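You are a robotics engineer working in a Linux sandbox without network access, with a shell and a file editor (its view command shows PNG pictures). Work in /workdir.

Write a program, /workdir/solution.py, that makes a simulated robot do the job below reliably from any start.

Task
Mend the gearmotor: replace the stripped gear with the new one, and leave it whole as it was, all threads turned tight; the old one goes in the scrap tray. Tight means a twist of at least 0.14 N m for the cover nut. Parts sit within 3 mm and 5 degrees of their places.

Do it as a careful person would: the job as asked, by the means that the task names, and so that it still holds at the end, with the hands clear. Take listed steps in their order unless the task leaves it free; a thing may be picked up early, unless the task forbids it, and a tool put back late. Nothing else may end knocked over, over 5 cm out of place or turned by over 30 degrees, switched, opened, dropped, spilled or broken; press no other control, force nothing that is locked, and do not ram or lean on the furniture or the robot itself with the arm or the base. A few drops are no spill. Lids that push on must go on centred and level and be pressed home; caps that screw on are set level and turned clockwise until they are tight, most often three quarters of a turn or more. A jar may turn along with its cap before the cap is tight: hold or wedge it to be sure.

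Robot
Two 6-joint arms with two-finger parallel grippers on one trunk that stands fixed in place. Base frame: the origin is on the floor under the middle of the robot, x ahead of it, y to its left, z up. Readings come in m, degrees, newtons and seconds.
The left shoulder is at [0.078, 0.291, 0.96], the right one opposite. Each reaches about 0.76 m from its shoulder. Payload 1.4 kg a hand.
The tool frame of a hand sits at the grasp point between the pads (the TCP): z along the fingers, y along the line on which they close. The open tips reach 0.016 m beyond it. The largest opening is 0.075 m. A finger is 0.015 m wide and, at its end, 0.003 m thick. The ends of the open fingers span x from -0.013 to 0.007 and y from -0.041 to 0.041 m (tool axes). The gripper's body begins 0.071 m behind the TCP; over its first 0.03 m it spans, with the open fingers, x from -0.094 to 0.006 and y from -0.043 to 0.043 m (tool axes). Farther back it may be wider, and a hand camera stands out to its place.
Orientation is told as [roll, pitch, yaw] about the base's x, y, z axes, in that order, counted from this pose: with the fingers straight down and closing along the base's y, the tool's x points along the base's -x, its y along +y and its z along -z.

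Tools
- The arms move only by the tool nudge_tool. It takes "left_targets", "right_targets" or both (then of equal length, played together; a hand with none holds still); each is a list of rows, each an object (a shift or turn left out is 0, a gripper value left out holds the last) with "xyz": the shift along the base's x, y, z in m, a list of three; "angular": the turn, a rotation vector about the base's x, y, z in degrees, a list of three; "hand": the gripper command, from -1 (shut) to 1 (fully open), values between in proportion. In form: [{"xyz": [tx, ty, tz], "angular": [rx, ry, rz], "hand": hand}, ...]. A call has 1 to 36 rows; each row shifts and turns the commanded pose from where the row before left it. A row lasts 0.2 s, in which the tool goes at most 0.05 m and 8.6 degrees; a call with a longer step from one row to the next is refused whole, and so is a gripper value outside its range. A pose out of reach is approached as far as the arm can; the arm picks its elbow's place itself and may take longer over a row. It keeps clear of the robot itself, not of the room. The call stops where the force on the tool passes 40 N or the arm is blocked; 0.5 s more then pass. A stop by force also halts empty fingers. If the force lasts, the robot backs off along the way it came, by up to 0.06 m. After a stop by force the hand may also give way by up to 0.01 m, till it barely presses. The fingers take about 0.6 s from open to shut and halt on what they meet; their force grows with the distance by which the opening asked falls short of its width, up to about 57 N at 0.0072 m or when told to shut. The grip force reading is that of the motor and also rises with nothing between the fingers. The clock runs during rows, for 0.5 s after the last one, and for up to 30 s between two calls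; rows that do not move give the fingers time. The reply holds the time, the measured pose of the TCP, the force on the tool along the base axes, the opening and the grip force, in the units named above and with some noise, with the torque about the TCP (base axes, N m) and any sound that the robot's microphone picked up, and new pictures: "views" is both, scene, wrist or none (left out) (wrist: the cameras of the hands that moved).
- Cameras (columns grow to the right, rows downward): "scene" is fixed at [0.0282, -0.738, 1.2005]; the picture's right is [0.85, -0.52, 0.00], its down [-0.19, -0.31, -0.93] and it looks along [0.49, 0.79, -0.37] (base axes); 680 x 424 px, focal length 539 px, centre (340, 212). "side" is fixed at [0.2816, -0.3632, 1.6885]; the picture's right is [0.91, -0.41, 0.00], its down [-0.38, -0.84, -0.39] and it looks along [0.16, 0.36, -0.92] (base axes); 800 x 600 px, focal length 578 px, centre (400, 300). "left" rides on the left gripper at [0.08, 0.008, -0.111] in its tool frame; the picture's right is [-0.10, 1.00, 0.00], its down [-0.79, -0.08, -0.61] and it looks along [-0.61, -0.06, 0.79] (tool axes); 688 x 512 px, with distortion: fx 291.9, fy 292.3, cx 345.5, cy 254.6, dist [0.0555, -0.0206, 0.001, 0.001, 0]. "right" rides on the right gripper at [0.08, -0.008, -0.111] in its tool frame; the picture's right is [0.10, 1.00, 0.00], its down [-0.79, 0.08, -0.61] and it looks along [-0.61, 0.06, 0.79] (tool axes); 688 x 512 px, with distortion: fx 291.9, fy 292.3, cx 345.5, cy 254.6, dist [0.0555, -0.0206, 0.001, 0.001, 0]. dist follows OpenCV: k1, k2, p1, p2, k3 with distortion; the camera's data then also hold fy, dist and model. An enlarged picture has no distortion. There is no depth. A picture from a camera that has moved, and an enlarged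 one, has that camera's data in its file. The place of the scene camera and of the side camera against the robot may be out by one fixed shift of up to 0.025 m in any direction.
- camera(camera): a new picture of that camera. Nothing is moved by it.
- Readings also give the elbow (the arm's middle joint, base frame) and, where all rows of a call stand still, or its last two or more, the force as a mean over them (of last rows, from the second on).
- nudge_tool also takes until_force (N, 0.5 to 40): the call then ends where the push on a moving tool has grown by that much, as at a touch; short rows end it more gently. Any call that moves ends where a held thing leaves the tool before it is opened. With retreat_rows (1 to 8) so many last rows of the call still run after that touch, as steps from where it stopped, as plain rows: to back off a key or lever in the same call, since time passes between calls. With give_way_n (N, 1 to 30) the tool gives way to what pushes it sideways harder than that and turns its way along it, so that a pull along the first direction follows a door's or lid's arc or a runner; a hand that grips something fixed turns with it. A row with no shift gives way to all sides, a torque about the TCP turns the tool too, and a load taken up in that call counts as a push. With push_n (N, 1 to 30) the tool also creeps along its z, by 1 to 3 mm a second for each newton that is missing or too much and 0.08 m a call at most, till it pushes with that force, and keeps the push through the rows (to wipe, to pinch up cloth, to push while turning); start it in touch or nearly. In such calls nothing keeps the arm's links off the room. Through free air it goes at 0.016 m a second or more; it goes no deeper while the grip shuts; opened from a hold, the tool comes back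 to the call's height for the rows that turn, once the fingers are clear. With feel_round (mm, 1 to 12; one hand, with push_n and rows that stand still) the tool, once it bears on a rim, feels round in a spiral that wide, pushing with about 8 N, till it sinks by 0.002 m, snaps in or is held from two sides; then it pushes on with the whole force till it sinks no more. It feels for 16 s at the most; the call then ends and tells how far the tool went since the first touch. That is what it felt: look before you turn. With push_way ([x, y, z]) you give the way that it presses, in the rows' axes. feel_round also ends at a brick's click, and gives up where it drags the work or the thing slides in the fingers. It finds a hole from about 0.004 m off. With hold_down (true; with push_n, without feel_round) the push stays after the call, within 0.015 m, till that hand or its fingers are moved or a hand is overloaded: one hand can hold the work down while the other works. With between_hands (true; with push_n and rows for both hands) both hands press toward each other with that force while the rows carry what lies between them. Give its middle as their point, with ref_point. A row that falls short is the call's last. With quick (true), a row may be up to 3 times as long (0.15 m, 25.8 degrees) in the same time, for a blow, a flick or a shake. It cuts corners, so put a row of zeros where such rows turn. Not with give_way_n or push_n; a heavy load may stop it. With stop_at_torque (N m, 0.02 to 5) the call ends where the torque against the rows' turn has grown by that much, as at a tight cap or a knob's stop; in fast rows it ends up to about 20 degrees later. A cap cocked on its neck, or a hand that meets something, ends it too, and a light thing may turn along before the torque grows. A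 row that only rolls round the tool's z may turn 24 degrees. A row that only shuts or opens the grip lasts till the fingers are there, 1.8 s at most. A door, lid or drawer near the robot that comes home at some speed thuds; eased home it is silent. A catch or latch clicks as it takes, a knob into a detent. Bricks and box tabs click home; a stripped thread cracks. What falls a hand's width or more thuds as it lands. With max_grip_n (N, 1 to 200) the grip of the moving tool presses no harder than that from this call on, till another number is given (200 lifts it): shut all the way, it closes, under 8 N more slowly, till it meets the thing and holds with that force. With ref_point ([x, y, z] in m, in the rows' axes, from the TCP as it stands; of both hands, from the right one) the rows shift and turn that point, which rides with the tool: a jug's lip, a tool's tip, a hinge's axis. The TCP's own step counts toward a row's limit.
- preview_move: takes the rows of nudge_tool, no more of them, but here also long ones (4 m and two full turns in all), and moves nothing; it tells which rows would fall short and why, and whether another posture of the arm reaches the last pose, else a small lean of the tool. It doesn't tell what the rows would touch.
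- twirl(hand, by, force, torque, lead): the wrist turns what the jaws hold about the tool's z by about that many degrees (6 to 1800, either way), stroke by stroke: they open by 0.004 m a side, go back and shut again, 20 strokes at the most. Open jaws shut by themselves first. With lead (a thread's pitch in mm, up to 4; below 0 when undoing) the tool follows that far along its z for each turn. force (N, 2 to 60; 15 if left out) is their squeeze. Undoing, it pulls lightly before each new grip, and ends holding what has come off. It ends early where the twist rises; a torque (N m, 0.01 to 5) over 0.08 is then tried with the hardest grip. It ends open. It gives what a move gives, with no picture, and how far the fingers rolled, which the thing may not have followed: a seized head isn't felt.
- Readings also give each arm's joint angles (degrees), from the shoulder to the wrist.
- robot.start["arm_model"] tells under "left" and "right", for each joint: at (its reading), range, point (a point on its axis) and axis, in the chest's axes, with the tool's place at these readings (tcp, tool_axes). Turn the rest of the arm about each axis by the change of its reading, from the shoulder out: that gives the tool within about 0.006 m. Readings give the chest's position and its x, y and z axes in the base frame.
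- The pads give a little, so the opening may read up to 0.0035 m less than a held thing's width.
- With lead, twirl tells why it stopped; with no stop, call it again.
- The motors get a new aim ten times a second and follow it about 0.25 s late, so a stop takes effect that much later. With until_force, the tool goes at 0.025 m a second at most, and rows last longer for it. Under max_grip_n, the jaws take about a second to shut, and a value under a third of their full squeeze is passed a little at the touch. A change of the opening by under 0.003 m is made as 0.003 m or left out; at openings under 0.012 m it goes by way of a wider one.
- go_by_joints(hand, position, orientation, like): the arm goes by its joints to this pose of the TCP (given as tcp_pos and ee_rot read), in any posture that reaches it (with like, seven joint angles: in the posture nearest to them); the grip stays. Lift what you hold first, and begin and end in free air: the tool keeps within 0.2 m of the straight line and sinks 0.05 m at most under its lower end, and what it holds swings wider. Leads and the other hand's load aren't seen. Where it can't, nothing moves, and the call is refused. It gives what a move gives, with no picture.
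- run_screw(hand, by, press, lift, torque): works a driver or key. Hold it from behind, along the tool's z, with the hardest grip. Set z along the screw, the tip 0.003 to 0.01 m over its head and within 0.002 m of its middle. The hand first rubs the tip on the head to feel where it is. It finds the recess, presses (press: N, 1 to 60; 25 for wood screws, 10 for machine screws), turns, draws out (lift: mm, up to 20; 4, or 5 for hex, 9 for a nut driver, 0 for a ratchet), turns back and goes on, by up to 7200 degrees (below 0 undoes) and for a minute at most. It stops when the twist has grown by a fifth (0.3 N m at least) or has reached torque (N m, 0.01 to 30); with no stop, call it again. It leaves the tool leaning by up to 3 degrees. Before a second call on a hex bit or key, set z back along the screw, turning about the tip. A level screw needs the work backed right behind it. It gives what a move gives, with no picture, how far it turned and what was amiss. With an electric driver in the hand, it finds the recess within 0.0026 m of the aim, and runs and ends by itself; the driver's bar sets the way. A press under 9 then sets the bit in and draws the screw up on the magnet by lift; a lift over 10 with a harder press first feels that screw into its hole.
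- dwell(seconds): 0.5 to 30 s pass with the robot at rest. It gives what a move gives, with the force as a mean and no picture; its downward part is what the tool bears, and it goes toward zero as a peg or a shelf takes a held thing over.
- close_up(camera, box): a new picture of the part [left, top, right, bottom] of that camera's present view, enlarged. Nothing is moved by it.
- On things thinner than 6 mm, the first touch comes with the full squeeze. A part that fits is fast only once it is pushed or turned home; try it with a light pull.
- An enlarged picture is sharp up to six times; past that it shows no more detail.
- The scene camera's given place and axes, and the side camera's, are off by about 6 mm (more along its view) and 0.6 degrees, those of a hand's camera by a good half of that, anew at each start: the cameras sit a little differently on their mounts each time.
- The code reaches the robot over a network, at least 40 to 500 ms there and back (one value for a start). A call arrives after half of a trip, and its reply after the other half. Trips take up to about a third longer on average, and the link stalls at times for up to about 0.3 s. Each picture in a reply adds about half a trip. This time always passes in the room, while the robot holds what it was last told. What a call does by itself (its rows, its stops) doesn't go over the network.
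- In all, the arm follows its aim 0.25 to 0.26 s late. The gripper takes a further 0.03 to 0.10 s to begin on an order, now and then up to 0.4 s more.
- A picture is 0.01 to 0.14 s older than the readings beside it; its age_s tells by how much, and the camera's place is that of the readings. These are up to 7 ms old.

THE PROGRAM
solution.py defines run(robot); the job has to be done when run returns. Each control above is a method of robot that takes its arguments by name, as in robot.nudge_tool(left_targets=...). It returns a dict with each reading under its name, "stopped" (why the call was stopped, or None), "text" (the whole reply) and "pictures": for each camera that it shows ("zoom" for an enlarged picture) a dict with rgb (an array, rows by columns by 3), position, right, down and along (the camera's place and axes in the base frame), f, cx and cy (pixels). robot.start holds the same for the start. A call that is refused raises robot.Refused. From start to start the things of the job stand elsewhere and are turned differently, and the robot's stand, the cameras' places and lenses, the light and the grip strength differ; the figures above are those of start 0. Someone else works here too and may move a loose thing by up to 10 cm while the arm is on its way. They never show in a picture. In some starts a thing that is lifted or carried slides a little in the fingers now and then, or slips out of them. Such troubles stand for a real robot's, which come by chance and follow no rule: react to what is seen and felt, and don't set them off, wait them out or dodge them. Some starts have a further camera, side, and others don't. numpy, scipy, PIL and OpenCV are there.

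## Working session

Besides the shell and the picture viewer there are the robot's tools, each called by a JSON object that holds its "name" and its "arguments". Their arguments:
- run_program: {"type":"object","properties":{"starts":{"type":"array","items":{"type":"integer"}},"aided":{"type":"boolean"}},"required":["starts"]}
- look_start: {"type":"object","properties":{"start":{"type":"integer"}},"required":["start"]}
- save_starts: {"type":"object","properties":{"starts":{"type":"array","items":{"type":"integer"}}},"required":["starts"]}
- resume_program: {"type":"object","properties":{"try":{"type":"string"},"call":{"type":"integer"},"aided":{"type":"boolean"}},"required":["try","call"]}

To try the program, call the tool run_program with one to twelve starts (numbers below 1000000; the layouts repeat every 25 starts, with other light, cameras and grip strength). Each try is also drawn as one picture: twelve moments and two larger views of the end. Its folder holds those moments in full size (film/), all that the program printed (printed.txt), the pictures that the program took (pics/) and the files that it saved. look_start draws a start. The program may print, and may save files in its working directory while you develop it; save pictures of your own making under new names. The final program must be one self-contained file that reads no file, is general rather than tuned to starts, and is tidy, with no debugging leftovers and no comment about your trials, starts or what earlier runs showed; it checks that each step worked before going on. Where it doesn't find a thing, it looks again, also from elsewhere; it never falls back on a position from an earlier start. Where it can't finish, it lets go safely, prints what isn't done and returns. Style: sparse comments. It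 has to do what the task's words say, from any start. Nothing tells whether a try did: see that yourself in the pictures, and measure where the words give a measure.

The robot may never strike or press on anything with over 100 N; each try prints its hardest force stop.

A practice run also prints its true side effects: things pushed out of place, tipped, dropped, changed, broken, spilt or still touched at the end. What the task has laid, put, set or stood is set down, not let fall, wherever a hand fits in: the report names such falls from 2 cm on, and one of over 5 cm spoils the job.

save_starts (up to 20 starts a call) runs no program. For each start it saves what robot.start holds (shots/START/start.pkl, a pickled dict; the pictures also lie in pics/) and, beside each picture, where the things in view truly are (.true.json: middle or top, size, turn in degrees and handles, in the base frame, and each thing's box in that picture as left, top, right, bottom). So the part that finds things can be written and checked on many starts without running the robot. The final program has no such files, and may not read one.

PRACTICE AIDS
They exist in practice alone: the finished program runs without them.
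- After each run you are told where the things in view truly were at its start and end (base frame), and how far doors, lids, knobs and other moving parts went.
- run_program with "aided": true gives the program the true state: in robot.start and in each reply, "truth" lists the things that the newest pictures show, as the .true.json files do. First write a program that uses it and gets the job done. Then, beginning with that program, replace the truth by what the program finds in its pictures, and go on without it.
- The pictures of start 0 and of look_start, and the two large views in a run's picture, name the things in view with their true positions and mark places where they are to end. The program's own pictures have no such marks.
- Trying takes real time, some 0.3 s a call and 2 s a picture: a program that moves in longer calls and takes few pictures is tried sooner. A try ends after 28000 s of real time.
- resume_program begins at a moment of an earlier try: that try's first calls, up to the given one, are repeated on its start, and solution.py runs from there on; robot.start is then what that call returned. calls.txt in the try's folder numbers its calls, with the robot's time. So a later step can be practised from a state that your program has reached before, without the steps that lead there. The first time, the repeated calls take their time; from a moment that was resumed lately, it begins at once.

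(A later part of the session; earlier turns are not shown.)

```bash
cd /workdir/dev; wc -l geo.py kin.py parts.py arm.py scene.py hands.py job.py; cat job.py
```

```text
  371 geo.py
   50 kin.py
  123 parts.py
  247 arm.py
  237 scene.py
  436 hands.py
  342 job.py
 1806 total
from hands import *
# ---------------------------------------------------------------- the job

NUT_OPENING = 29.0
TIGHT = 0.22  # N m beyond the wrist's own friction


def spiral(radius, pitch=1.0, step=0.9):
    points, angle = [], 4.0
    while pitch * angle < 2 * np.pi * radius:
        r = pitch * angle / (2 * np.pi)
        points.append(rot(Z * np.degrees(angle)) @ X * r)
        angle += min(step / r, 1.0)
    return points


class Job(Hands):
    """Fitting parts, turning nuts, and the order of it all."""

    def mount(self, arm):
        """Thread the held gear or cover onto its pin and lower it onto its seat."""
        part, scene = arm.held, self.scene
        G, entry = self.way(arm, part, scene.motor @ part.home, arm.hold)[1], part.entry

        def at(height, aside=0.0, turn=0.0):
            return shifted(G, Z * height + aside) @ pose(part.bore, rot(Z * turn)) @ pose(-part.bore) @ inv(arm.hold)

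        def height():
            return (apply(arm.load, part.bore) - G[:3, 3])[2]

        def waggle(level, swings):
            """Press to under a level, turning to and fro ever more, till the part sinks that far."""
            for by in swings:
                turns = by * np.sin(np.linspace(0, 2 * np.pi, 20 * bool(by)))
                arm.follow(arm.line(arm.tool, at(level), 20) + [at(level, 0, turn) for turn in turns] + [at(level - 3)])
                self.st(arm, f'waggle {level:.1f} by {by}: {height():.1f}')  # dev
                if height() < level + (0.5 if level > 0 else 5):
                    return
            raise Trouble(f'the {part.name} would not go down')

        self.travel(arm, at(entry + 11))
        for radius in (0, 3, 4, 4, 5):
            if radius > 3:
                arm.place(at(entry + 9), 9)
            if radius != 3:
                self.check_hold(arm, radius > 0)
            steps = arm.glide(at(entry - 0.5), 4.5)
            arm.follow(arm.line(arm.tool, steps[0], 50) + steps[1:] + [at(entry - 3), at(entry - 5), at(entry - 7)])
            self.st(arm, f'pushed {height() - entry:.1f}')  # dev
            if radius and height() > entry - 4.5:
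                arm.follow([at(entry - 4.5, aside) for aside in spiral(radius)] + [at(entry - 4.5), at(entry - 7)])
                self.st(arm, f'spiral {height() - entry:.1f}')  # dev
            if height() < entry - 4.5:
                break
            if not radius:  # the touch tells the part's true height, and so its distance from the camera
                sight = arm.hold[:3, 3] - arm.camera[:3, 3]
                arm.hold = shifted(arm.hold, sight * 0.7 * np.clip(entry - height(), -3, 3) / (arm.tool[2, :3] @ sight))
        else:
            raise Trouble(f'the {part.name} would not go onto its pin')
        if part is scene.cover:
            waggle(STUD_TOP - POST_TOP - 4, (0, 1, 2, 3))
        waggle(-1, (0, 0.5, 1) if part is scene.cover else (0, 6, 12))
        part.seated = True
        arm.open(part.width + 11)
        arm.go(shifted(arm.tool, 22 * Z))
        self.check_seat(arm, part)

    # Nuts

    def at_nut(self, nut, hold, heading, rise):
        return shifted(turned(self.scene.motor @ nut.home, heading), Z * rise) @ inv(hold)

    def arc(self, arm, nut, hold, end, rise, lead=0.0, step=18.0):
        """Steps round a stud, from the hand's present heading to another one. They ease in and out."""
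        out = yaw_of(arm.tips - arm.chain.base)
        by = end - out - wrap(yaw_of((arm.tool @ hold)[:3, 0]) - out)

        def at(share):
            return self.at_nut(nut, hold, end - (1 - share) * by, rise + lead * share * by / 360)

        shares = np.linspace(0, 1, 25)
        travel = np.abs(np.diff([arm.joints_for(at(share)) for share in shares], axis=0))
        rows = np.cumsum([0, *(travel / [6, 4, 7, 9, 12, step]).max(1) + 1e-6])
        time = np.linspace(0, 1, int(rows[-1]) + 2)[1:]
        return [at(share) for share in np.interp(0.3 * time + 0.35 * (1 - np.cos(np.pi * time)), rows / rows[-1], shares)]

    def circle(self, arm, nut, hold, rise, ends):
        """Come over a stud and look at the motor from the middle and both ends of the stroke."""
        self.use(arm)
        self.travel(arm, self.at_nut(nut, hold, np.mean(self.stroke(arm, nut, hold)), rise), exact=False,
                    opening=NUT_OPENING if arm.held is None else None)
        self.scene.fix(arm, [arm.look()])
        for end in ends:
            arm.follow(self.arc(arm, nut, hold, self.stroke(arm, nut, hold)[end], rise), quick=True)
            self.scene.fix(arm, [arm.look()])
        low, high = self.stroke(arm, nut, hold)
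        print('   stroke', arm.side, round(angle_between(hold[2, :3], -Z)), round(low), round(high))  # dev
        if high - low < 40:
            raise Trouble(f'the {nut.name} is out of reach')
        return low, high

    def regrip(self, arm, nut, hold, heading):
        steps = self.arc(arm, nut, hold, heading, nut.rise)
        arm.follow([NUT_OPENING] + steps + [shifted(steps[-1], 0.2 * Z), 0.0], quick=True, rest=0)
        self.confirm(arm, nut)

    def comes_off(self, arm, nut, hold, heading):
        """Pull lightly on the gripped nut."""
        down, before = self.at_nut(nut, hold, heading, nut.rise), arm.tips[2]
        arm.go(shifted(down, Z * (15 - arm.miss(down)[2])), 45)
        self.st(arm, f'pulled, rose by {arm.tips[2] - before:.1f}')  # dev
        self.confirm(arm, nut)
        if arm.tips[2] > before + 4.5:
            return True
        arm.go(down, 75, rest=0)
        return False

    def unscrew(self, arm, nut, hold):
        low, high = self.circle(arm, nut, hold, 25, (1, 0))
        arm.place(self.at_nut(nut, hold, low, nut.rise))
        for _ in range(int(3600 / (high - low))):
            self.regrip(arm, nut, hold, low)
            arm.follow(self.arc(arm, nut, hold, high, nut.rise, THREAD), quick=True, rest=0)
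            nut.rise = min(nut.rise + THREAD * (high - low) / 360, THREAD_START)
            self.st(arm, f'rise {nut.rise:.2f}')  # dev
            if nut.rise > THREAD_START - THREAD and self.comes_off(arm, nut, hold, high):
                nut.seated = False
                return self.lift(arm, nut, arm.tool @ hold)
        raise Trouble(f'the {nut.name} would not come off')

    def start_nut(self, arm):
        """Set the held nut on its stud and turn it till the thread holds it."""
        nut = arm.held
        low, high = self.circle(arm, nut, arm.hold, nut.entry + 13, (1, 0))
        begin = min(high, (low + high) / 2 + 20)
        end = max(low, begin - 90)
        for attempt, radius in enumerate((0, 0, 2.5, 3)):
            steps = self.arc(arm, nut, arm.hold, begin, nut.entry + 10)
            arm.follow(steps + arm.glide(steps[-1])[1:], quick=True, rest=0)
            self.check_hold(arm, attempt > 0)
            arm.place(self.at_nut(nut, arm.hold, begin, nut.entry + 3), 1.0, tries=2)
            self.st(arm, 'over stud')  # dev
            steps = arm.glide(self.at_nut(nut, arm.hold, begin, nut.entry - 0.5), 4.5)
            steps += [shifted(steps[-1], -depth * Z) for depth in (2.5, 4.5, 6)]
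            steps += [shifted(steps[-1], aside) for aside in spiral(radius)] + steps[-1:]
            arm.follow(arm.line(arm.tool, steps[0], 50) + steps[1:])
            self.st(arm, f'pushed {radius}')  # dev
            arm.follow(self.arc(arm, nut, arm.hold, end, nut.entry - 6.5, step=15), quick=True)
            self.st(arm, 'turned')  # dev
            nut.rise = THREAD_START - THREAD * (begin - end) / 360
            if not self.comes_off(arm, nut, arm.hold, end):
                nut.seated, arm.held = True, None
                return low, high
        raise Trouble(f'the {nut.name} would not take its thread')

    def run_down(self, arm, nut, hold, low, high):
        """Turn a started nut down, stroke by stroke, till it is tight."""
        for _ in range(int(4000 / (high - low))):
            self.regrip(arm, nut, hold, high)
            steps = self.arc(arm, nut, hold, low, nut.rise - 0.5, THREAD, 18 if nut.rise > 1.5 else 12)
            try:
                arm.follow(steps, quick=True, rest=0, stop_at_torque=0.1)
                nut.rise, resists = max(nut.rise - THREAD * (high - low) / 360, -0.5), arm.torque[2] > 0.15
            except Trouble:
                resists = True
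            self.st(arm, f'rise {nut.rise:.2f} {resists}')  # dev
            if (resists or nut.rise <= -0.5) and self.nip(arm, nut, hold, low, min(high, (low + high) / 2 + 45)):
                arm.open(NUT_OPENING)
                arm.go(shifted(arm.tool, 25 * Z))
                return self.check_seat(arm, nut)
        raise Trouble(f'the {nut.name} would not come tight')

    def nip(self, arm, nut, hold, low, high):
        """Turn the nut on in small steps, weighing the twist against that of the empty hand. Tells if it got tight."""
        def creep(heading):
            arm.follow([self.at_nut(nut, hold, heading + left, nut.rise) for left in (2.5, 0)], rest=2)
            return arm.torque[2]

        arm.open(NUT_OPENING)
        arm.follow(self.arc(arm, nut, hold, high, nut.rise), quick=True, rest=0)
        idle, twists = np.mean([creep(high - step) for step in (5, 10, 15)]), []
        arm.follow([0.0], rest=0)
        for heading in np.arange(high - 20, low - 1, -5):
            twists.append(creep(heading) - idle)
            self.st(arm, f'   nip {heading:.0f} idle {idle:.2f} twist {twists[-1]:.2f}')  # dev
            if not arm.grips(nut) or len(twists) > 3 and max(twists) < 0.07:
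                return False
            if len(twists) > 1 and np.mean(twists[-2:]) > TIGHT:
                return True
        return sum(twist > 0.8 * TIGHT for twist in twists) > 3

    # The steps. Each can be begun again from wherever its part has got to.

    def best(self, part, T):
        mark, arm, hold = self.choose(part, [T])
        if mark <= 0:
            raise Trouble(f'the {part.name} can\'t be reached')
        return arm, hold

    def stage(self, part, goal):
        """Set a part on a free place from which it can be taken to a goal."""
        def merit(pair):
            (mark, arm, _), (next_mark, next_arm, _) = pair
            return mark + next_mark + 0.6 * (arm is next_arm) + 0.2 * (arm is self.busy)

        T = self.scene.where(part)
        cants = (0,) if part.seated or self.choose(part, [T])[0] > 0.5 else CANTS
        options = [self.choose(part, [T], [arm], cants) for arm in self.ready], [self.choose(part, [goal], [arm]) for arm in self.ready]
        for first, second in sorted(itertools.product(*options), key=merit, reverse=True):
            holds = [first[1:], second[1:]]
            berth = self.spot(part, holds, goal[:3, 3]) if min(first[0], second[0]) > 0 else None
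            if berth is not None:
                part.berth = berth
                if part.seated and part in self.scene.nuts:
                    self.unscrew(first[1], part, first[2])
                else:
                    self.take(first[1], part, first[2], cants)
                return self.put_aside(first[1], holds, goal[:3, 3])
        if not part.seated:
            part.lose(T)
        raise Trouble(f'the {part.name} can\'t be brought within reach')

    def fetch(self, part, goal):
        """Take a part in a hold that also serves at the goal."""
        mark, arm, hold = self.choose(part, [self.scene.where(part), goal])
        if not part.square or mark < max(0.01, self.choose(part, [goal])[0] / 2):
            self.stage(part, goal)
            _, arm, hold = self.choose(part, [part.T, goal])
        self.take(arm, part, hold)
        return arm, hold

    def remove(self, part):
        if part.seated or not part.square:
            self.stage(part, self.scene.motor @ part.home)

    def scrapped(self, part):
        tray, T = self.scene.tray.T, self.scene.where(part)
        return part is self.scene.old and tray is not None and (np.abs((inv(tray) @ T)[:3, 3]) < [55, 40, 30]).all()

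    def scrap(self, part):
        scene, tray = self.scene, self.scene.tray
        if tray.T is None:
            self.find(tray)
        if self.scrapped(part) and (part.fallen or self.choose(part, [part.T])[0] <= 0):
            return
        arm, _ = self.fetch(part, shifted(tray.T, 4 * Z))
        for _ in range(2):
            mark, T = self.spy(arm, self.hover(arm, shifted(tray.T, 4 * Z)), tray)
            print('   tray', round(mark, 2), None if T is None else untwist(inv(tray.T) @ T))  # dev
            if mark < 0.42:
                tray.lose(tray.T)
                raise Trouble('the scrap tray is not where it was')
            moved = norm((T - tray.T)[:3, 3])
            self.locate(tray, T)
            if moved < 20:
                break
        if self.way(arm, part, shifted(tray.T, 4 * Z), arm.hold)[0] <= 0:
            raise Trouble('the scrap tray is out of reach')
        self.set_down(arm, shifted(tray.T, 4 * Z))
        mark, part.T = scene.sight(arm, self.look(arm, part, part.T), part, part.T, (3, 3, 2, 1, 1, 1))
        if mark < 0.35 or not self.scrapped(part):
            part.lose(part.T, True)
            raise Trouble(f'the {part.name} is not in the tray')

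    def refit(self, part):
        if not part.at_home:
            self.mount(self.fetch(part, self.scene.motor @ part.home)[0])

    def fasten(self, nut):
        home = self.scene.motor @ nut.home
        if nut.seated:
            arm, hold = self.best(nut, home)
            low, high = self.circle(arm, nut, hold, 25, (0, 1))
            arm.place(self.at_nut(nut, hold, high, nut.rise))
        else:
            arm, hold = self.fetch(nut, home)
            low, high = self.start_nut(arm)
        self.run_down(arm, nut, hold, low, high)

    def recover(self, part):
        """Get the hand clear after a mishap, and the part into a known place."""
        arm = self.busy
        if arm.held is not None and not arm.grips(part):
            part.lose(arm.load, True)
            arm.held = None
        if arm.held is None:
            arm.open(max(arm.width, part.width + 11))
        arm.go(self.aloft(arm, shifted(arm.tool, 20 * Z)), 40)
        if arm.held is not None:
            self.put_aside(arm, [(arm, arm.hold)], arm.load[:3, 3])
        if self.scene.where(part) is None:
            self.find(part)

    def insist(self, step, part):
        print(f'== {step.__name__} {part.name} at {self.busy and self.busy.reply["time"]}')  # dev
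        for attempt in range(12):
            try:
                if attempt:
                    self.recover(part)
                if not part.fallen or self.scrapped(part):
                    return step(part)
                self.turn_over(part)
            except Trouble as trouble:
                print(f'Trouble: {trouble}.')
        raise Lost(f'the {part.name} could not be dealt with')

    def plan(self):
        scene = self.scene
        steps = [(self.remove, part) for part in (*scene.nuts, scene.cover, *scene.gears[::-1])] + [(self.scrap, scene.old)]
        return steps + [(self.refit, part) for part in (scene.new, *scene.gears, scene.cover)] + [(self.fasten, nut) for nut in scene.nuts]

    def prepare(self):
        scene, home = self.scene, self.scene.cover.home
        self.survey()
        # Keep room for the long cover, and a place where the hands can pass a gear to each other.
        scene.cover.berth = self.spot(scene.cover, [self.best(scene.cover, scene.motor @ home)], scene.motor[:3, 3])
        scene.old.berth = self.spot(scene.old, [(arm, self.holds(scene.old)[2]) for arm in self.ready], scene.motor[:3, 3])

    def withdraw(self):
        """Set down whatever is held, and take the hand away."""
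        arm = self.busy
        if arm is not None:
            if arm.held is not None and arm.grips(arm.held):
                self.put_aside(arm, [(arm, arm.hold)], arm.load[:3, 3])
            arm.open(max(arm.width, NUT_OPENING))
            self.use(None)


def run(robot):
    job = Job(robot)
    todo = job.plan()
    try:
        job.prepare()
        while todo:
            job.insist(*todo[0])
            todo.pop(0)
    except (Lost, Trouble, robot.Refused) as trouble:
        print(f'Stopped: {trouble}. Not done:', ', '.join(f'{step.__name__} the {part.name}' for step, part in todo))
    try:
        job.withdraw()
    except (Trouble, robot.Refused) as trouble:
        print(f'The hand is not clear: {trouble}.')
```

```bash
cd /workdir/dev; cat hands.py
```

```text
from scene import *
# ---------------------------------------------------------------- handling

CRUISE = BENCH + 128
PITCHES = (-35, -25, -12, 0, 15, 30, 45)
CANTS = (0, -5, 5, -10, 10, -15, 15)
LOOKOUTS = ((-38, 330), (-15, 400, 215), (15, 330), (50, 270), (25, 250))


def turned(T, heading):
    """The pose of a round part, spun about its own axis to a heading."""
    return pose(T[:3, 3], swing(Z, T[:3, 2]) @ rot(Z * heading))


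class Hands:
    """Moving the arms about, and finding, taking and setting down parts. A hold is a part's pose in the hand."""

    def __init__(self, robot):
        self.robot, self.scene = robot, Scene()
        self.arms, self.busy = [Arm(robot, 'left'), Arm(robot, 'right')], None

    def st(self, arm, tag):  # dev
        P = apply(inv(self.scene.motor), arm.tips if arm.held is None else arm.load[:3, 3]) if self.scene.motor is not None else ''  # dev
        print(f'{arm.reply["time"]:7.1f}', arm.side[0], tag, P, 'w', round(arm.width, 1), 'F', arm.force, 'T', arm.torque, arm.reply.get('sound') or '')  # dev

    @property
    def ready(self):
        return [arm for arm in self.arms if arm.anchored]

    def lookout(self, arm, azimuth, reach=290.0, height=245.0, pitch=8.0):
        azimuth *= np.sign(arm.chain.base[1])
        return hand_at(arm.chain.base * [1, 1, 0] + rot(Z * azimuth) @ [reach, 0, BENCH + height], azimuth, pitch)

    def aloft(self, arm, T):
        """The pose, raised till the fingers and their load pass over the motor."""
        lowest = apply(T, TIP)[2] if arm.held is None else apply(T @ arm.hold, arm.held.points)[:, 2].min()
        return shifted(T, Z * max(0.0, CRUISE - lowest))

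    def use(self, arm):
        """Only one arm is at work; the other one waits at its last lookout."""
        if self.busy not in (None, arm):
            self.travel(self.busy, self.lookout(self.busy, *LOOKOUTS[-1]), 200, exact=False)
        self.busy = arm

    def travel(self, arm, T, speed=150.0, opening=None, exact=True):
        """Go up, over and down to a pose."""
        start, (T, *last) = arm.tool, arm.glide(T) if exact else [T]
        if norm((T - start)[:2, 3]) < 8 and norm(turn_of(T[:3, :3] @ start[:3, :3].T)) < 8:
            steps = arm.line(start, T, speed / 2)
        else:
            up, over = self.aloft(arm, start), self.aloft(arm, T)
            steps = arm.line(start, up, speed / 2) + [up] * int(up[2, 3] > start[2, 3] + 5) + arm.sweep(up, over, speed)
            if over[2, 3] > T[2, 3] + 1:
                steps += [over] + arm.line(over, T, speed / 2)
        if opening is not None:
            steps[len(steps) // 2] = (steps[len(steps) // 2], opening)
        arm.follow(steps + last, rest=int(not exact))
        arm.trim()

    # Choosing how to hold

    def holds(self, part):
        return [inv(hand_at(Z * (part.height + 5 * np.sin(np.radians(pitch))), heading, pitch))
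                for pitch in (0, 10, 20, 30, 40) for heading in ((0, 180) if part is self.scene.cover else (0,))]

    def way(self, arm, part, T, hold, cants=(0,)):
        """The best turn for a part at T in this hold, with a mark that is negative if it won't do."""
        scene, facing = self.scene, yaw_of(self.scene.back)
        points, best = None, (-9.0, T)
        headings = facing + np.arange(-165, 181, 15)
        if part.fallen:  # across the arm, where the wrist can lean far to either side
            headings = yaw_of(T[:3, 3] - arm.chain.base) + np.array([-100, -85, -70, 70, 85, 100])
        turns = [T] if part is scene.cover else [turned(T, heading) for heading in headings]
        for turn, cant in itertools.product(turns, cants):
            G = turn @ part.canted(cant)
            H = G @ inv(hold)
            high = shifted(H, Z * max(0.0, CRUISE - T[2, 3]))
            slack = min(arm.slack(H), arm.slack(high) + 5)
            if slack < 1:
                continue
            points = scene.obstacles(T[:3, 3], [part]) if points is None else points
            clear = min(hand_clearance(H, part.width + 11, points), hand_clearance(high, part.width + 11, points) - 5)
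            hidden = scene.hidden(part, T, shifted(H, 15 * Z) @ arm.camera)
            askance = abs(wrap(yaw_of(-H[:3, 0]) - facing)) / 300 + angle_between(H[:3, 2], -Z) / 200
            mark = min(slack / 16, 1) + min(clear / 8, 1) - askance - hidden / 2 - abs(cant) / 30
            best = max(best, (mark if clear > 1 else min(mark, 0) + clear - 1.5, G), key=rank)
        return best

    def stroke(self, arm, nut, hold, margin=4.0):
        """The longest range of headings through which a nut can be turned on its stud."""
        T = self.scene.motor @ nut.home
        points, runs = self.scene.obstacles(T[:3, 3], self.scene.nuts + [self.scene.cover]), [[0]]
        headings = yaw_of(T[:3, 3] - arm.chain.base) + np.arange(-140, 141, 5)
        poses = [turned(T, heading) @ inv(hold) for heading in headings]
        good = [min(arm.slack(H), arm.slack(shifted(H, 25 * Z)) + 5) > margin and hand_clearance(H, 30, points) > 5 for H in poses]
        runs += [[heading for _, heading in run] for fine, run in itertools.groupby(zip(good, headings), lambda pair: pair[0]) if fine]
        run = max(runs, key=len)
        return run[0], run[-1]

    def mark(self, arm, part, T, hold, cants):
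        if part in self.scene.nuts and T[2, 3] > BENCH + POST_TOP:
            low, high = self.stroke(arm, part, hold, 9.0)
            return (high - low - 30 - 1.5 * angle_between(hold[2, :3], -Z)) / 100
        return self.way(arm, part, T, hold, cants)[0]

    def choose(self, part, places, arms=None, cants=(0,)):
        """The mark, arm and hold that serve best at all the places."""
        options = [(min(self.mark(arm, part, T, hold, cants) for T in places), arm, hold)
                   for arm in arms or self.ready for hold in self.holds(part)]
        print('   choose', part.name, ' '.join(f'{a.side[0]}{angle_between(h[2, :3], -Z):.0f}:{m:.2f}' for m, a, h in options if m > -0.3))  # dev
        return max(options, key=lambda option: option[0] + 0.15 * (option[1] is self.busy and option[0] > 0))

    def spot(self, part, holds, near):
        """A free place on the bench that each (arm, hold) can serve, or None."""
        scene = self.scene
        taken = ~scene.mat
        for other in scene.parts:
            for T in (other.berth, None if other.seated else other.T):
                if T is not None and other is not part:
                    taken = taken | scene.footprint(other, T)
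        room = scene.gaps(taken)
        long = part is scene.cover
        cells = scene.cells[::3, ::3][room[::3, ::3] > (14 if long else part.radius) + 20]
        cost = norm(cells[:, :2] - near[:2], axis=1) + 2 * np.maximum(0, (cells - scene.motor[:3, 3]) @ scene.back)
        best = (np.inf, None)
        for k in np.argsort(cost)[:1500]:
            for turn in (0, -30, 30, -60, 60, 90) if long else (0,):
                T = pose(cells[k], rot(Z * turn) @ scene.motor[:3, :3])
                price = cost[k] + abs(turn)
                if price > best[0]:
                    continue
                under = np.rint((apply(T, part.points)[:, :2] - scene.cells[0, 0, :2]) / scene.CELL).astype(int)
                if room[tuple(np.clip(under, 0, np.array(room.shape) - 1).T)].min() > 16:
                    mark = min(self.way(arm, part, T, hold)[0] for arm, hold in holds)
                    if mark > 0:
                        best = min(best, (price + 250 * (2 - mark), T), key=rank)
            if cost[k] + 40 > best[0]:
                break
        return best[1]

    # Looking

    def close_view(self, arm, part, T):
        middle = apply(T, Z * part.middle)
        return arm.look(middle, np.clip(norm(middle - arm.eye()[:3, 3]) / np.clip(6 * part.radius - 15, 55, 115), 1.3, 4))

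    def look(self, arm, part, T):
        """A close and a whole view of a part's place. They also correct the arm by the motor."""
        views = [arm.look(), self.close_view(arm, part, T)]
        self.scene.fix(arm, views)
        self.shot(arm, ('held ' if arm.held is part else 'over ') + part.name, views)  # dev
        return views if part.radius > 50 else views[::-1]

    def shot(self, arm, tag, views):  # dev
        keep_shot(self, arm, tag, views)  # dev

    def check_place(self, arm, part, close):
        """See that a loose part is where it is thought to be, and correct that. A close hand shades its colour."""
        scene = self.scene
        views = self.look(arm, part, scene.where(part))
        if part.seated or scene.hidden(part, part.T, arm.eye()) > 0.6:
            return
        spread = (3, 3, 1.5, 1, 1, 2) if close else (5, 5, 2, 1, 1, 4)
        mark, T = scene.recognise(arm, views, part, part.T, spread, part.dropped or not part.square)
        if mark < 0.42 or not (close and mark > 0.6 or scene.tinted(arm, views[0], part, T)):
            part.decoys.append(part.T[:3, 3])
            part.lose(part.T)
            raise Trouble(f'the {part.name} is not where it was')
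        if angle_between(T[:3, 2], part.T[:3, 2]) > 22:
            self.locate(part, T)
            raise Trouble(f'the {part.name} lies otherwise than it seemed')
        part.T = T

    def check_hold(self, arm, pushed=False):
        """See how the part lies in the fingers. A push may have tipped it, but only a clear view can tell."""
        part = arm.held
        views = self.look(arm, part, arm.load)
        for spread, need in (((2, 2, 1.5, 1, 3 if pushed else 1, 2), 0.7), ((2, 2, 1.5, 0.3, 0.3, 2), 0.35),
                             ((0.2 * part.radius + 2, 3, 4, 6, 8, 3), 0.5)):
            mark, T = self.scene.sight(arm, views, part, arm.load, spread)
            if mark > need:
                arm.hold = inv(arm.tool) @ T
                return
        raise Trouble(f'the {part.name} has shifted in the fingers')

    def check_seat(self, arm, part):
        """See that a part that was let go sits right down in its place."""
        home = self.scene.motor @ part.home
        mark, part.rise = self.scene.on_pin(arm, self.look(arm, part, home), part)
        print('   seat', round(mark, 2), round(part.rise, 1))  # dev
        if mark < 0.35:
            part.lose(home, True)
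            raise Trouble(f'the {part.name} is not in its place')
        if not part.at_home:
            raise Trouble(f'the {part.name} stands too high')
        part.rise = 0.0

    def spy(self, arm, view, part, present=False):
        """The mark and pose of the best likeness of a loose part in a view. A present view can be enlarged."""
        scene = self.scene
        patches = scene.patches(arm, view, part)[:3]
        if present and part is not scene.tray:
            patches += scene.patches(arm, view, part, DECK)[:1]
        spread = (12, 12, 1.5, 1, 1, 8) if part is scene.tray else (4, 4, 3, 5, 5, 5)
        fits = [(0.0, None)]
        for _, T in patches:
            if sum(norm(T[:3, 3] - decoy) < 12 for decoy in part.decoys) < 2:
                views = [self.close_view(arm, part, T), view] if present and part.radius < 50 else [view]
                mark, T = scene.recognise(arm, views, part, T, spread, True)
                fits.append((mark * scene.tinted(arm, views[0], part, T), T))
        return max(fits, key=rank)

    def vantage(self, point):
        """An arm and a pose from which its camera looks down on a point as steeply as it can, or None."""
        options = []
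        for arm, turn, lean in itertools.product(self.ready, (0, -40, 40, -75, 75), (8, 25)):
            out = rot(Z * yaw_of(point - arm.chain.base))
            R = out @ rot(-Y * lean) @ hand_turn(turn, 0)
            for short in range(-60, 300, 30):
                eye = np.r_[point[:2], BENCH + 300] - out @ (X * short + rot(Z * turn) @ X * 90)
                T = pose(eye - R @ arm.camera[:3, 3], R)
                column, row = arm.whole.project(apply(inv(T @ arm.camera), point)) / arm.whole.size
                fine = abs(column - 0.5) < 0.35 and 0.14 < row < 0.4 and arm.slack(T) > 2 and arm.joints_for(T)[2] < 120
                if fine and hand_clearance(T, 75, self.scene.obstacles(T[:3, 3])) > 20:
                    options.append((norm((eye - point)[:2]) + abs(turn) / 4 + 50 * (arm is not self.busy), arm, T))
        return min(options, key=rank)[1:] if options else None

    def inspect(self, point):
        """Look down on a point, and bring the chart up to date. Returns the arm and its view, or None."""
        vantage = self.vantage(point)
        if vantage is None:
            return None
        arm, T = vantage
        self.use(arm)
        self.travel(arm, T, 200, exact=False)
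        view = arm.look()
        self.scene.fix(arm, [view])
        self.scene.chart(view, arm.eye(view))
        self.scene.raise_terrain()
        self.shot(arm, 'search new gear', [view, view])  # dev
        return arm, view

    def find(self, part):
        """Search for a part, from where it was last seen outward."""
        scene = self.scene
        last = scene.motor[:3, 3] + 70 * scene.back if part.last is None else part.last[:3, 3]
        points = [apply(scene.motor, X * u) + behind * scene.back for u in range(-260, 521, 130) for behind in (70, -110, -240)]
        points = [last] + sorted(points, key=lambda point: norm(point - last))
        for count, point in enumerate(2 * points):
            if count == len(points):
                part.decoys, part.dropped = [], True
            try:
                seen = self.inspect(point)
            except Trouble:
                continue
            if seen is None:
                continue
            mark, T = self.spy(*seen, part, True)
            if point is last and part.home is not None and norm((last - apply(scene.motor, part.home[:3, 3]))[:2]) < 12:
                seated, rise = scene.on_pin(seen[0], [self.close_view(seen[0], part, scene.motor @ part.home), seen[1]], part)
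                if seated > max(mark, 0.55):
                    part.seated, part.square, part.fallen = True, True, False
                    part.rise = min(rise, THREAD_START) if part in scene.nuts else rise
                    return
            if mark > 0.55:
                self.locate(part, T)
                return
        raise Lost(f'the {part.name} is nowhere to be seen')

    def locate(self, part, T):
        tilt = angle_between(T[:3, 2], Z)
        part.square, part.fallen = part is self.scene.tray or tilt < 4 and T[2, 3] < BENCH + 3, tilt > 35
        part.T = pose([*T[:2, 3], BENCH], rot(Z * yaw_of(T[:3, 0]))) if part.square else T
        self.scene.low |= self.scene.footprint(part, T, 8)
        self.scene.raise_terrain()
        print('   found', part.name, apply(inv(self.scene.motor), T[:3, 3]), 'tilt', round(angle_between(T[:3, 2], Z), 1))  # dev

    def survey(self):
        """Find the motor, the new gear and the tray, calibrate the arms and chart the bench."""
        scene, views = self.scene, {arm: [] for arm in self.arms}
        for arm in self.arms:
            arm.go(shifted(arm.tool, Z * max(0.0, BENCH + 220 - arm.tips[2])), 100)
            self.travel(arm, self.lookout(arm, *LOOKOUTS[-1]), 200, 75, exact=False)
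        for arm in self.arms:
            close = []
            for lookout in LOOKOUTS:
                self.travel(arm, self.lookout(arm, *lookout), 220, exact=False)
                views[arm].append(arm.look())
                close.append(arm.look(apply(arm.tool, 8 * Z), 2.6))
            arm.calibrate(close)
            scene.anchor(arm, views[arm])
            print('   anchor', arm.side, arm.anchored, arm.camera[:3, 3])  # dev
        for (turn, reach, pitch), arm in itertools.product(((0, 400, 38), (10, 460, 32), (25, 380, 30), (-15, 340, 42)), self.arms):
            if not arm.anchored:
                azimuth = -30 if scene.motor is None else yaw_of(scene.motor[:3, 3] - arm.chain.base) * np.sign(arm.chain.base[1])
                self.use(arm)
                self.travel(arm, self.lookout(arm, max(azimuth + turn, -55), reach, 225, pitch), 200, exact=False)
                views[arm].append(arm.look())
                scene.anchor(arm, views[arm][-1:])
                print('   anchor', arm.side, arm.anchored)  # dev
        if scene.motor is None:
            raise Lost('the gearmotor is nowhere to be seen')
        seen = [(arm, view) for arm in self.ready for view in views[arm]]
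        for arm, view in seen:
            scene.fix(arm, [view])
        for arm, view in seen:
            scene.chart(view, arm.eye(view))
        scene.raise_terrain()
        print('motor', scene.motor[:3, 3], yaw_of(scene.motor[:3, 0]))  # dev
        seen += filter(None, [self.inspect(apply(scene.motor, X * u) + 70 * scene.back) for u in (-60, 60)])
        for part in (scene.tray, scene.new):
            mark, T = max((self.spy(arm, view, part) for arm, view in seen), key=rank)
            if mark > 0.55:
                self.locate(part, T)
            else:
                self.find(part)

    # Taking and setting down

    def take(self, arm, part, hold, cants=(0,)):
        def facing(T):
            return T if part is self.scene.cover else turned(T, yaw_of(G[:3, 0]))

        G = self.way(arm, part, self.scene.where(part), hold, cants)[1]
        grasp = inv(facing(self.scene.where(part))) @ G @ inv(hold)
        self.seize(arm, part, hold, lambda T: facing(T) @ grasp)

    def seize(self, arm, part, hold, grasp):
        """Close in on a part and lift it. The grasp gives the hand's pose for the part's, which each look corrects."""
        def over(height):
            return shifted(grasp(self.scene.where(part)), Z * height)

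        self.use(arm)
        self.travel(arm, self.aloft(arm, over(25)), opening=part.width + 11, exact=False)
        self.check_place(arm, part, False)
        arm.place(over(20), 9, 80)
        self.check_place(arm, part, True)
        arm.place(over(0))
        self.st(arm, 'at ' + part.name)  # dev
        arm.follow([0.0])
        self.st(arm, 'gripped')  # dev
        self.lift(arm, part, over(0) @ hold)

    def confirm(self, arm, part):
        """Shut fingers that don't hold the part leave its place in doubt."""
        if not arm.grips(part):
            part.lose(self.scene.where(part), True)
            raise Trouble(f'the fingers missed the {part.name}')

    def lift(self, arm, part, T):
        """Raise the gripped part from its pose, straight up while it is on a pin."""
        self.confirm(arm, part)
        arm.held, arm.hold = part, inv(arm.tool) @ T
        guided, part.seated, part.T, part.rise, part.decoys = part.seated, False, None, 0.0, []
        start = arm.tool
        if guided:
            arm.go(shifted(start, Z * (part.entry + 5)), 25)
            self.st(arm, 'drawn')  # dev
        arm.go(self.aloft(arm, start), 60)

    def hover(self, arm, T):
        """Carry the load to over a pose, and look."""
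        self.travel(arm, self.aloft(arm, self.way(arm, arm.held, T, arm.hold)[1] @ inv(arm.hold)), exact=False)
        view = arm.look()
        self.scene.fix(arm, [view])
        self.shot(arm, 'hover ' + arm.held.name, [view, view])  # dev
        return view

    def set_down(self, arm, T):
        """Lower the load till what lies under it takes it over."""
        part = arm.held
        G = self.way(arm, part, T, arm.hold)[1]
        self.travel(arm, shifted(G, 8 * Z) @ inv(arm.hold))
        for depth in (5, 9, 13, 17):
            arm.go(shifted(G, -depth * Z) @ inv(arm.hold), 20)
            self.st(arm, f'down {depth}')  # dev
            if arm.load[2, 3] > G[2, 3] - depth + 2:
                break
        part.T, part.square, part.berth = pose([*arm.load[:2, 3], G[2, 3]], G[:3, :3]), True, None
        arm.open(part.width + 11)
        arm.go(shifted(arm.tool, 30 * Z))
        if part.fallen:
            part.lose(part.T, True)

    def put_aside(self, arm, holds, near):
        """Set the load on a free place."""
        part, scene = arm.held, self.scene
        for _ in range(4):
            T, part.berth = self.spot(part, holds, near) if part.berth is None else part.berth, None
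            if T is None:
                raise Trouble(f'there is no free place for the {part.name}')
            if scene.still_bare(arm, self.hover(arm, T), scene.footprint(part, T, 8)):
                break
        self.set_down(arm, T)

    # Standing a fallen part up

    def astride(self, part, heading, pitch, T):
        """The hand's pose across the girth of a part at T, as deep as the bench allows."""
        H = pose(apply(T, part.core), hand_turn(heading, pitch)) @ pose(5 * Z - TIP)
        return shifted(H, Z * max(0.0, BENCH + 2 - apply(H, HAND_POINTS)[:, 2].min()))

    def turn_over(self, part):
        """Take a fallen part with the hand leaning one way, and set it down leaning the other way."""
        T, options = part.T, []
        points, level = self.scene.obstacles(T[:3, 3], [part]), angle_between(T[:3, 2], -Z) < 15
        for arm, turn, pitch in itertools.product(self.ready, range(0, 360, 20 if level else 180), PITCHES):
            heading = yaw_of(T[:3, 2]) + turn
            H = self.astride(part, heading, pitch, T)
            slack = min(arm.slack(H), arm.slack(self.aloft(arm, H)) + 5, 15)
            if slack > 2 and hand_clearance(H, part.width + 11, points) > 2:
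                for then in PITCHES:
                    end = hand_at(0, 0, then)
                    G = end @ inv(H) @ T
                    lowest = np.vstack([apply(G, part.points), apply(end, HAND_POINTS)])[:, 2].min()
                    hold = inv(end) @ pose([*apply(G, part.core)[:2], lowest])
                    cost = angle_between(G[:3, 2], Z) + (abs(pitch) + abs(then)) / 20 - slack / 3
                    cost += self.flip_cost(angle_between(G[:3, 2], Z))  # dev
                    options.append((cost, arm, then, hold, functools.partial(self.astride, part, heading, pitch)))
        tried = set()
        for _, arm, then, hold, grasp in sorted(options, key=rank):
            if (arm, then) not in tried:
                tried.add((arm, then))
                part.berth = self.spot(part, [(arm, hold)], T[:3, 3])
                if part.berth is not None:
                    print('   turn over', arm.side, 'tilt', round(angle_between(T[:3, 2], Z)), 'heading, pitch', np.round(grasp.args[1:]), 'then', then, 'cost', round(_), apply(inv(self.scene.motor), part.berth[:3, 3]))  # dev
                    self.seize(arm, part, hold, grasp)
                    return self.put_aside(arm, [(arm, hold)], T[:3, 3])
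        part.lose(T)
        raise Trouble(f'the fallen {part.name} can\'t be reached')

    def flip_cost(self, tilt):  # dev
        return 0  # dev


from keep import keep_shot  # dev
```

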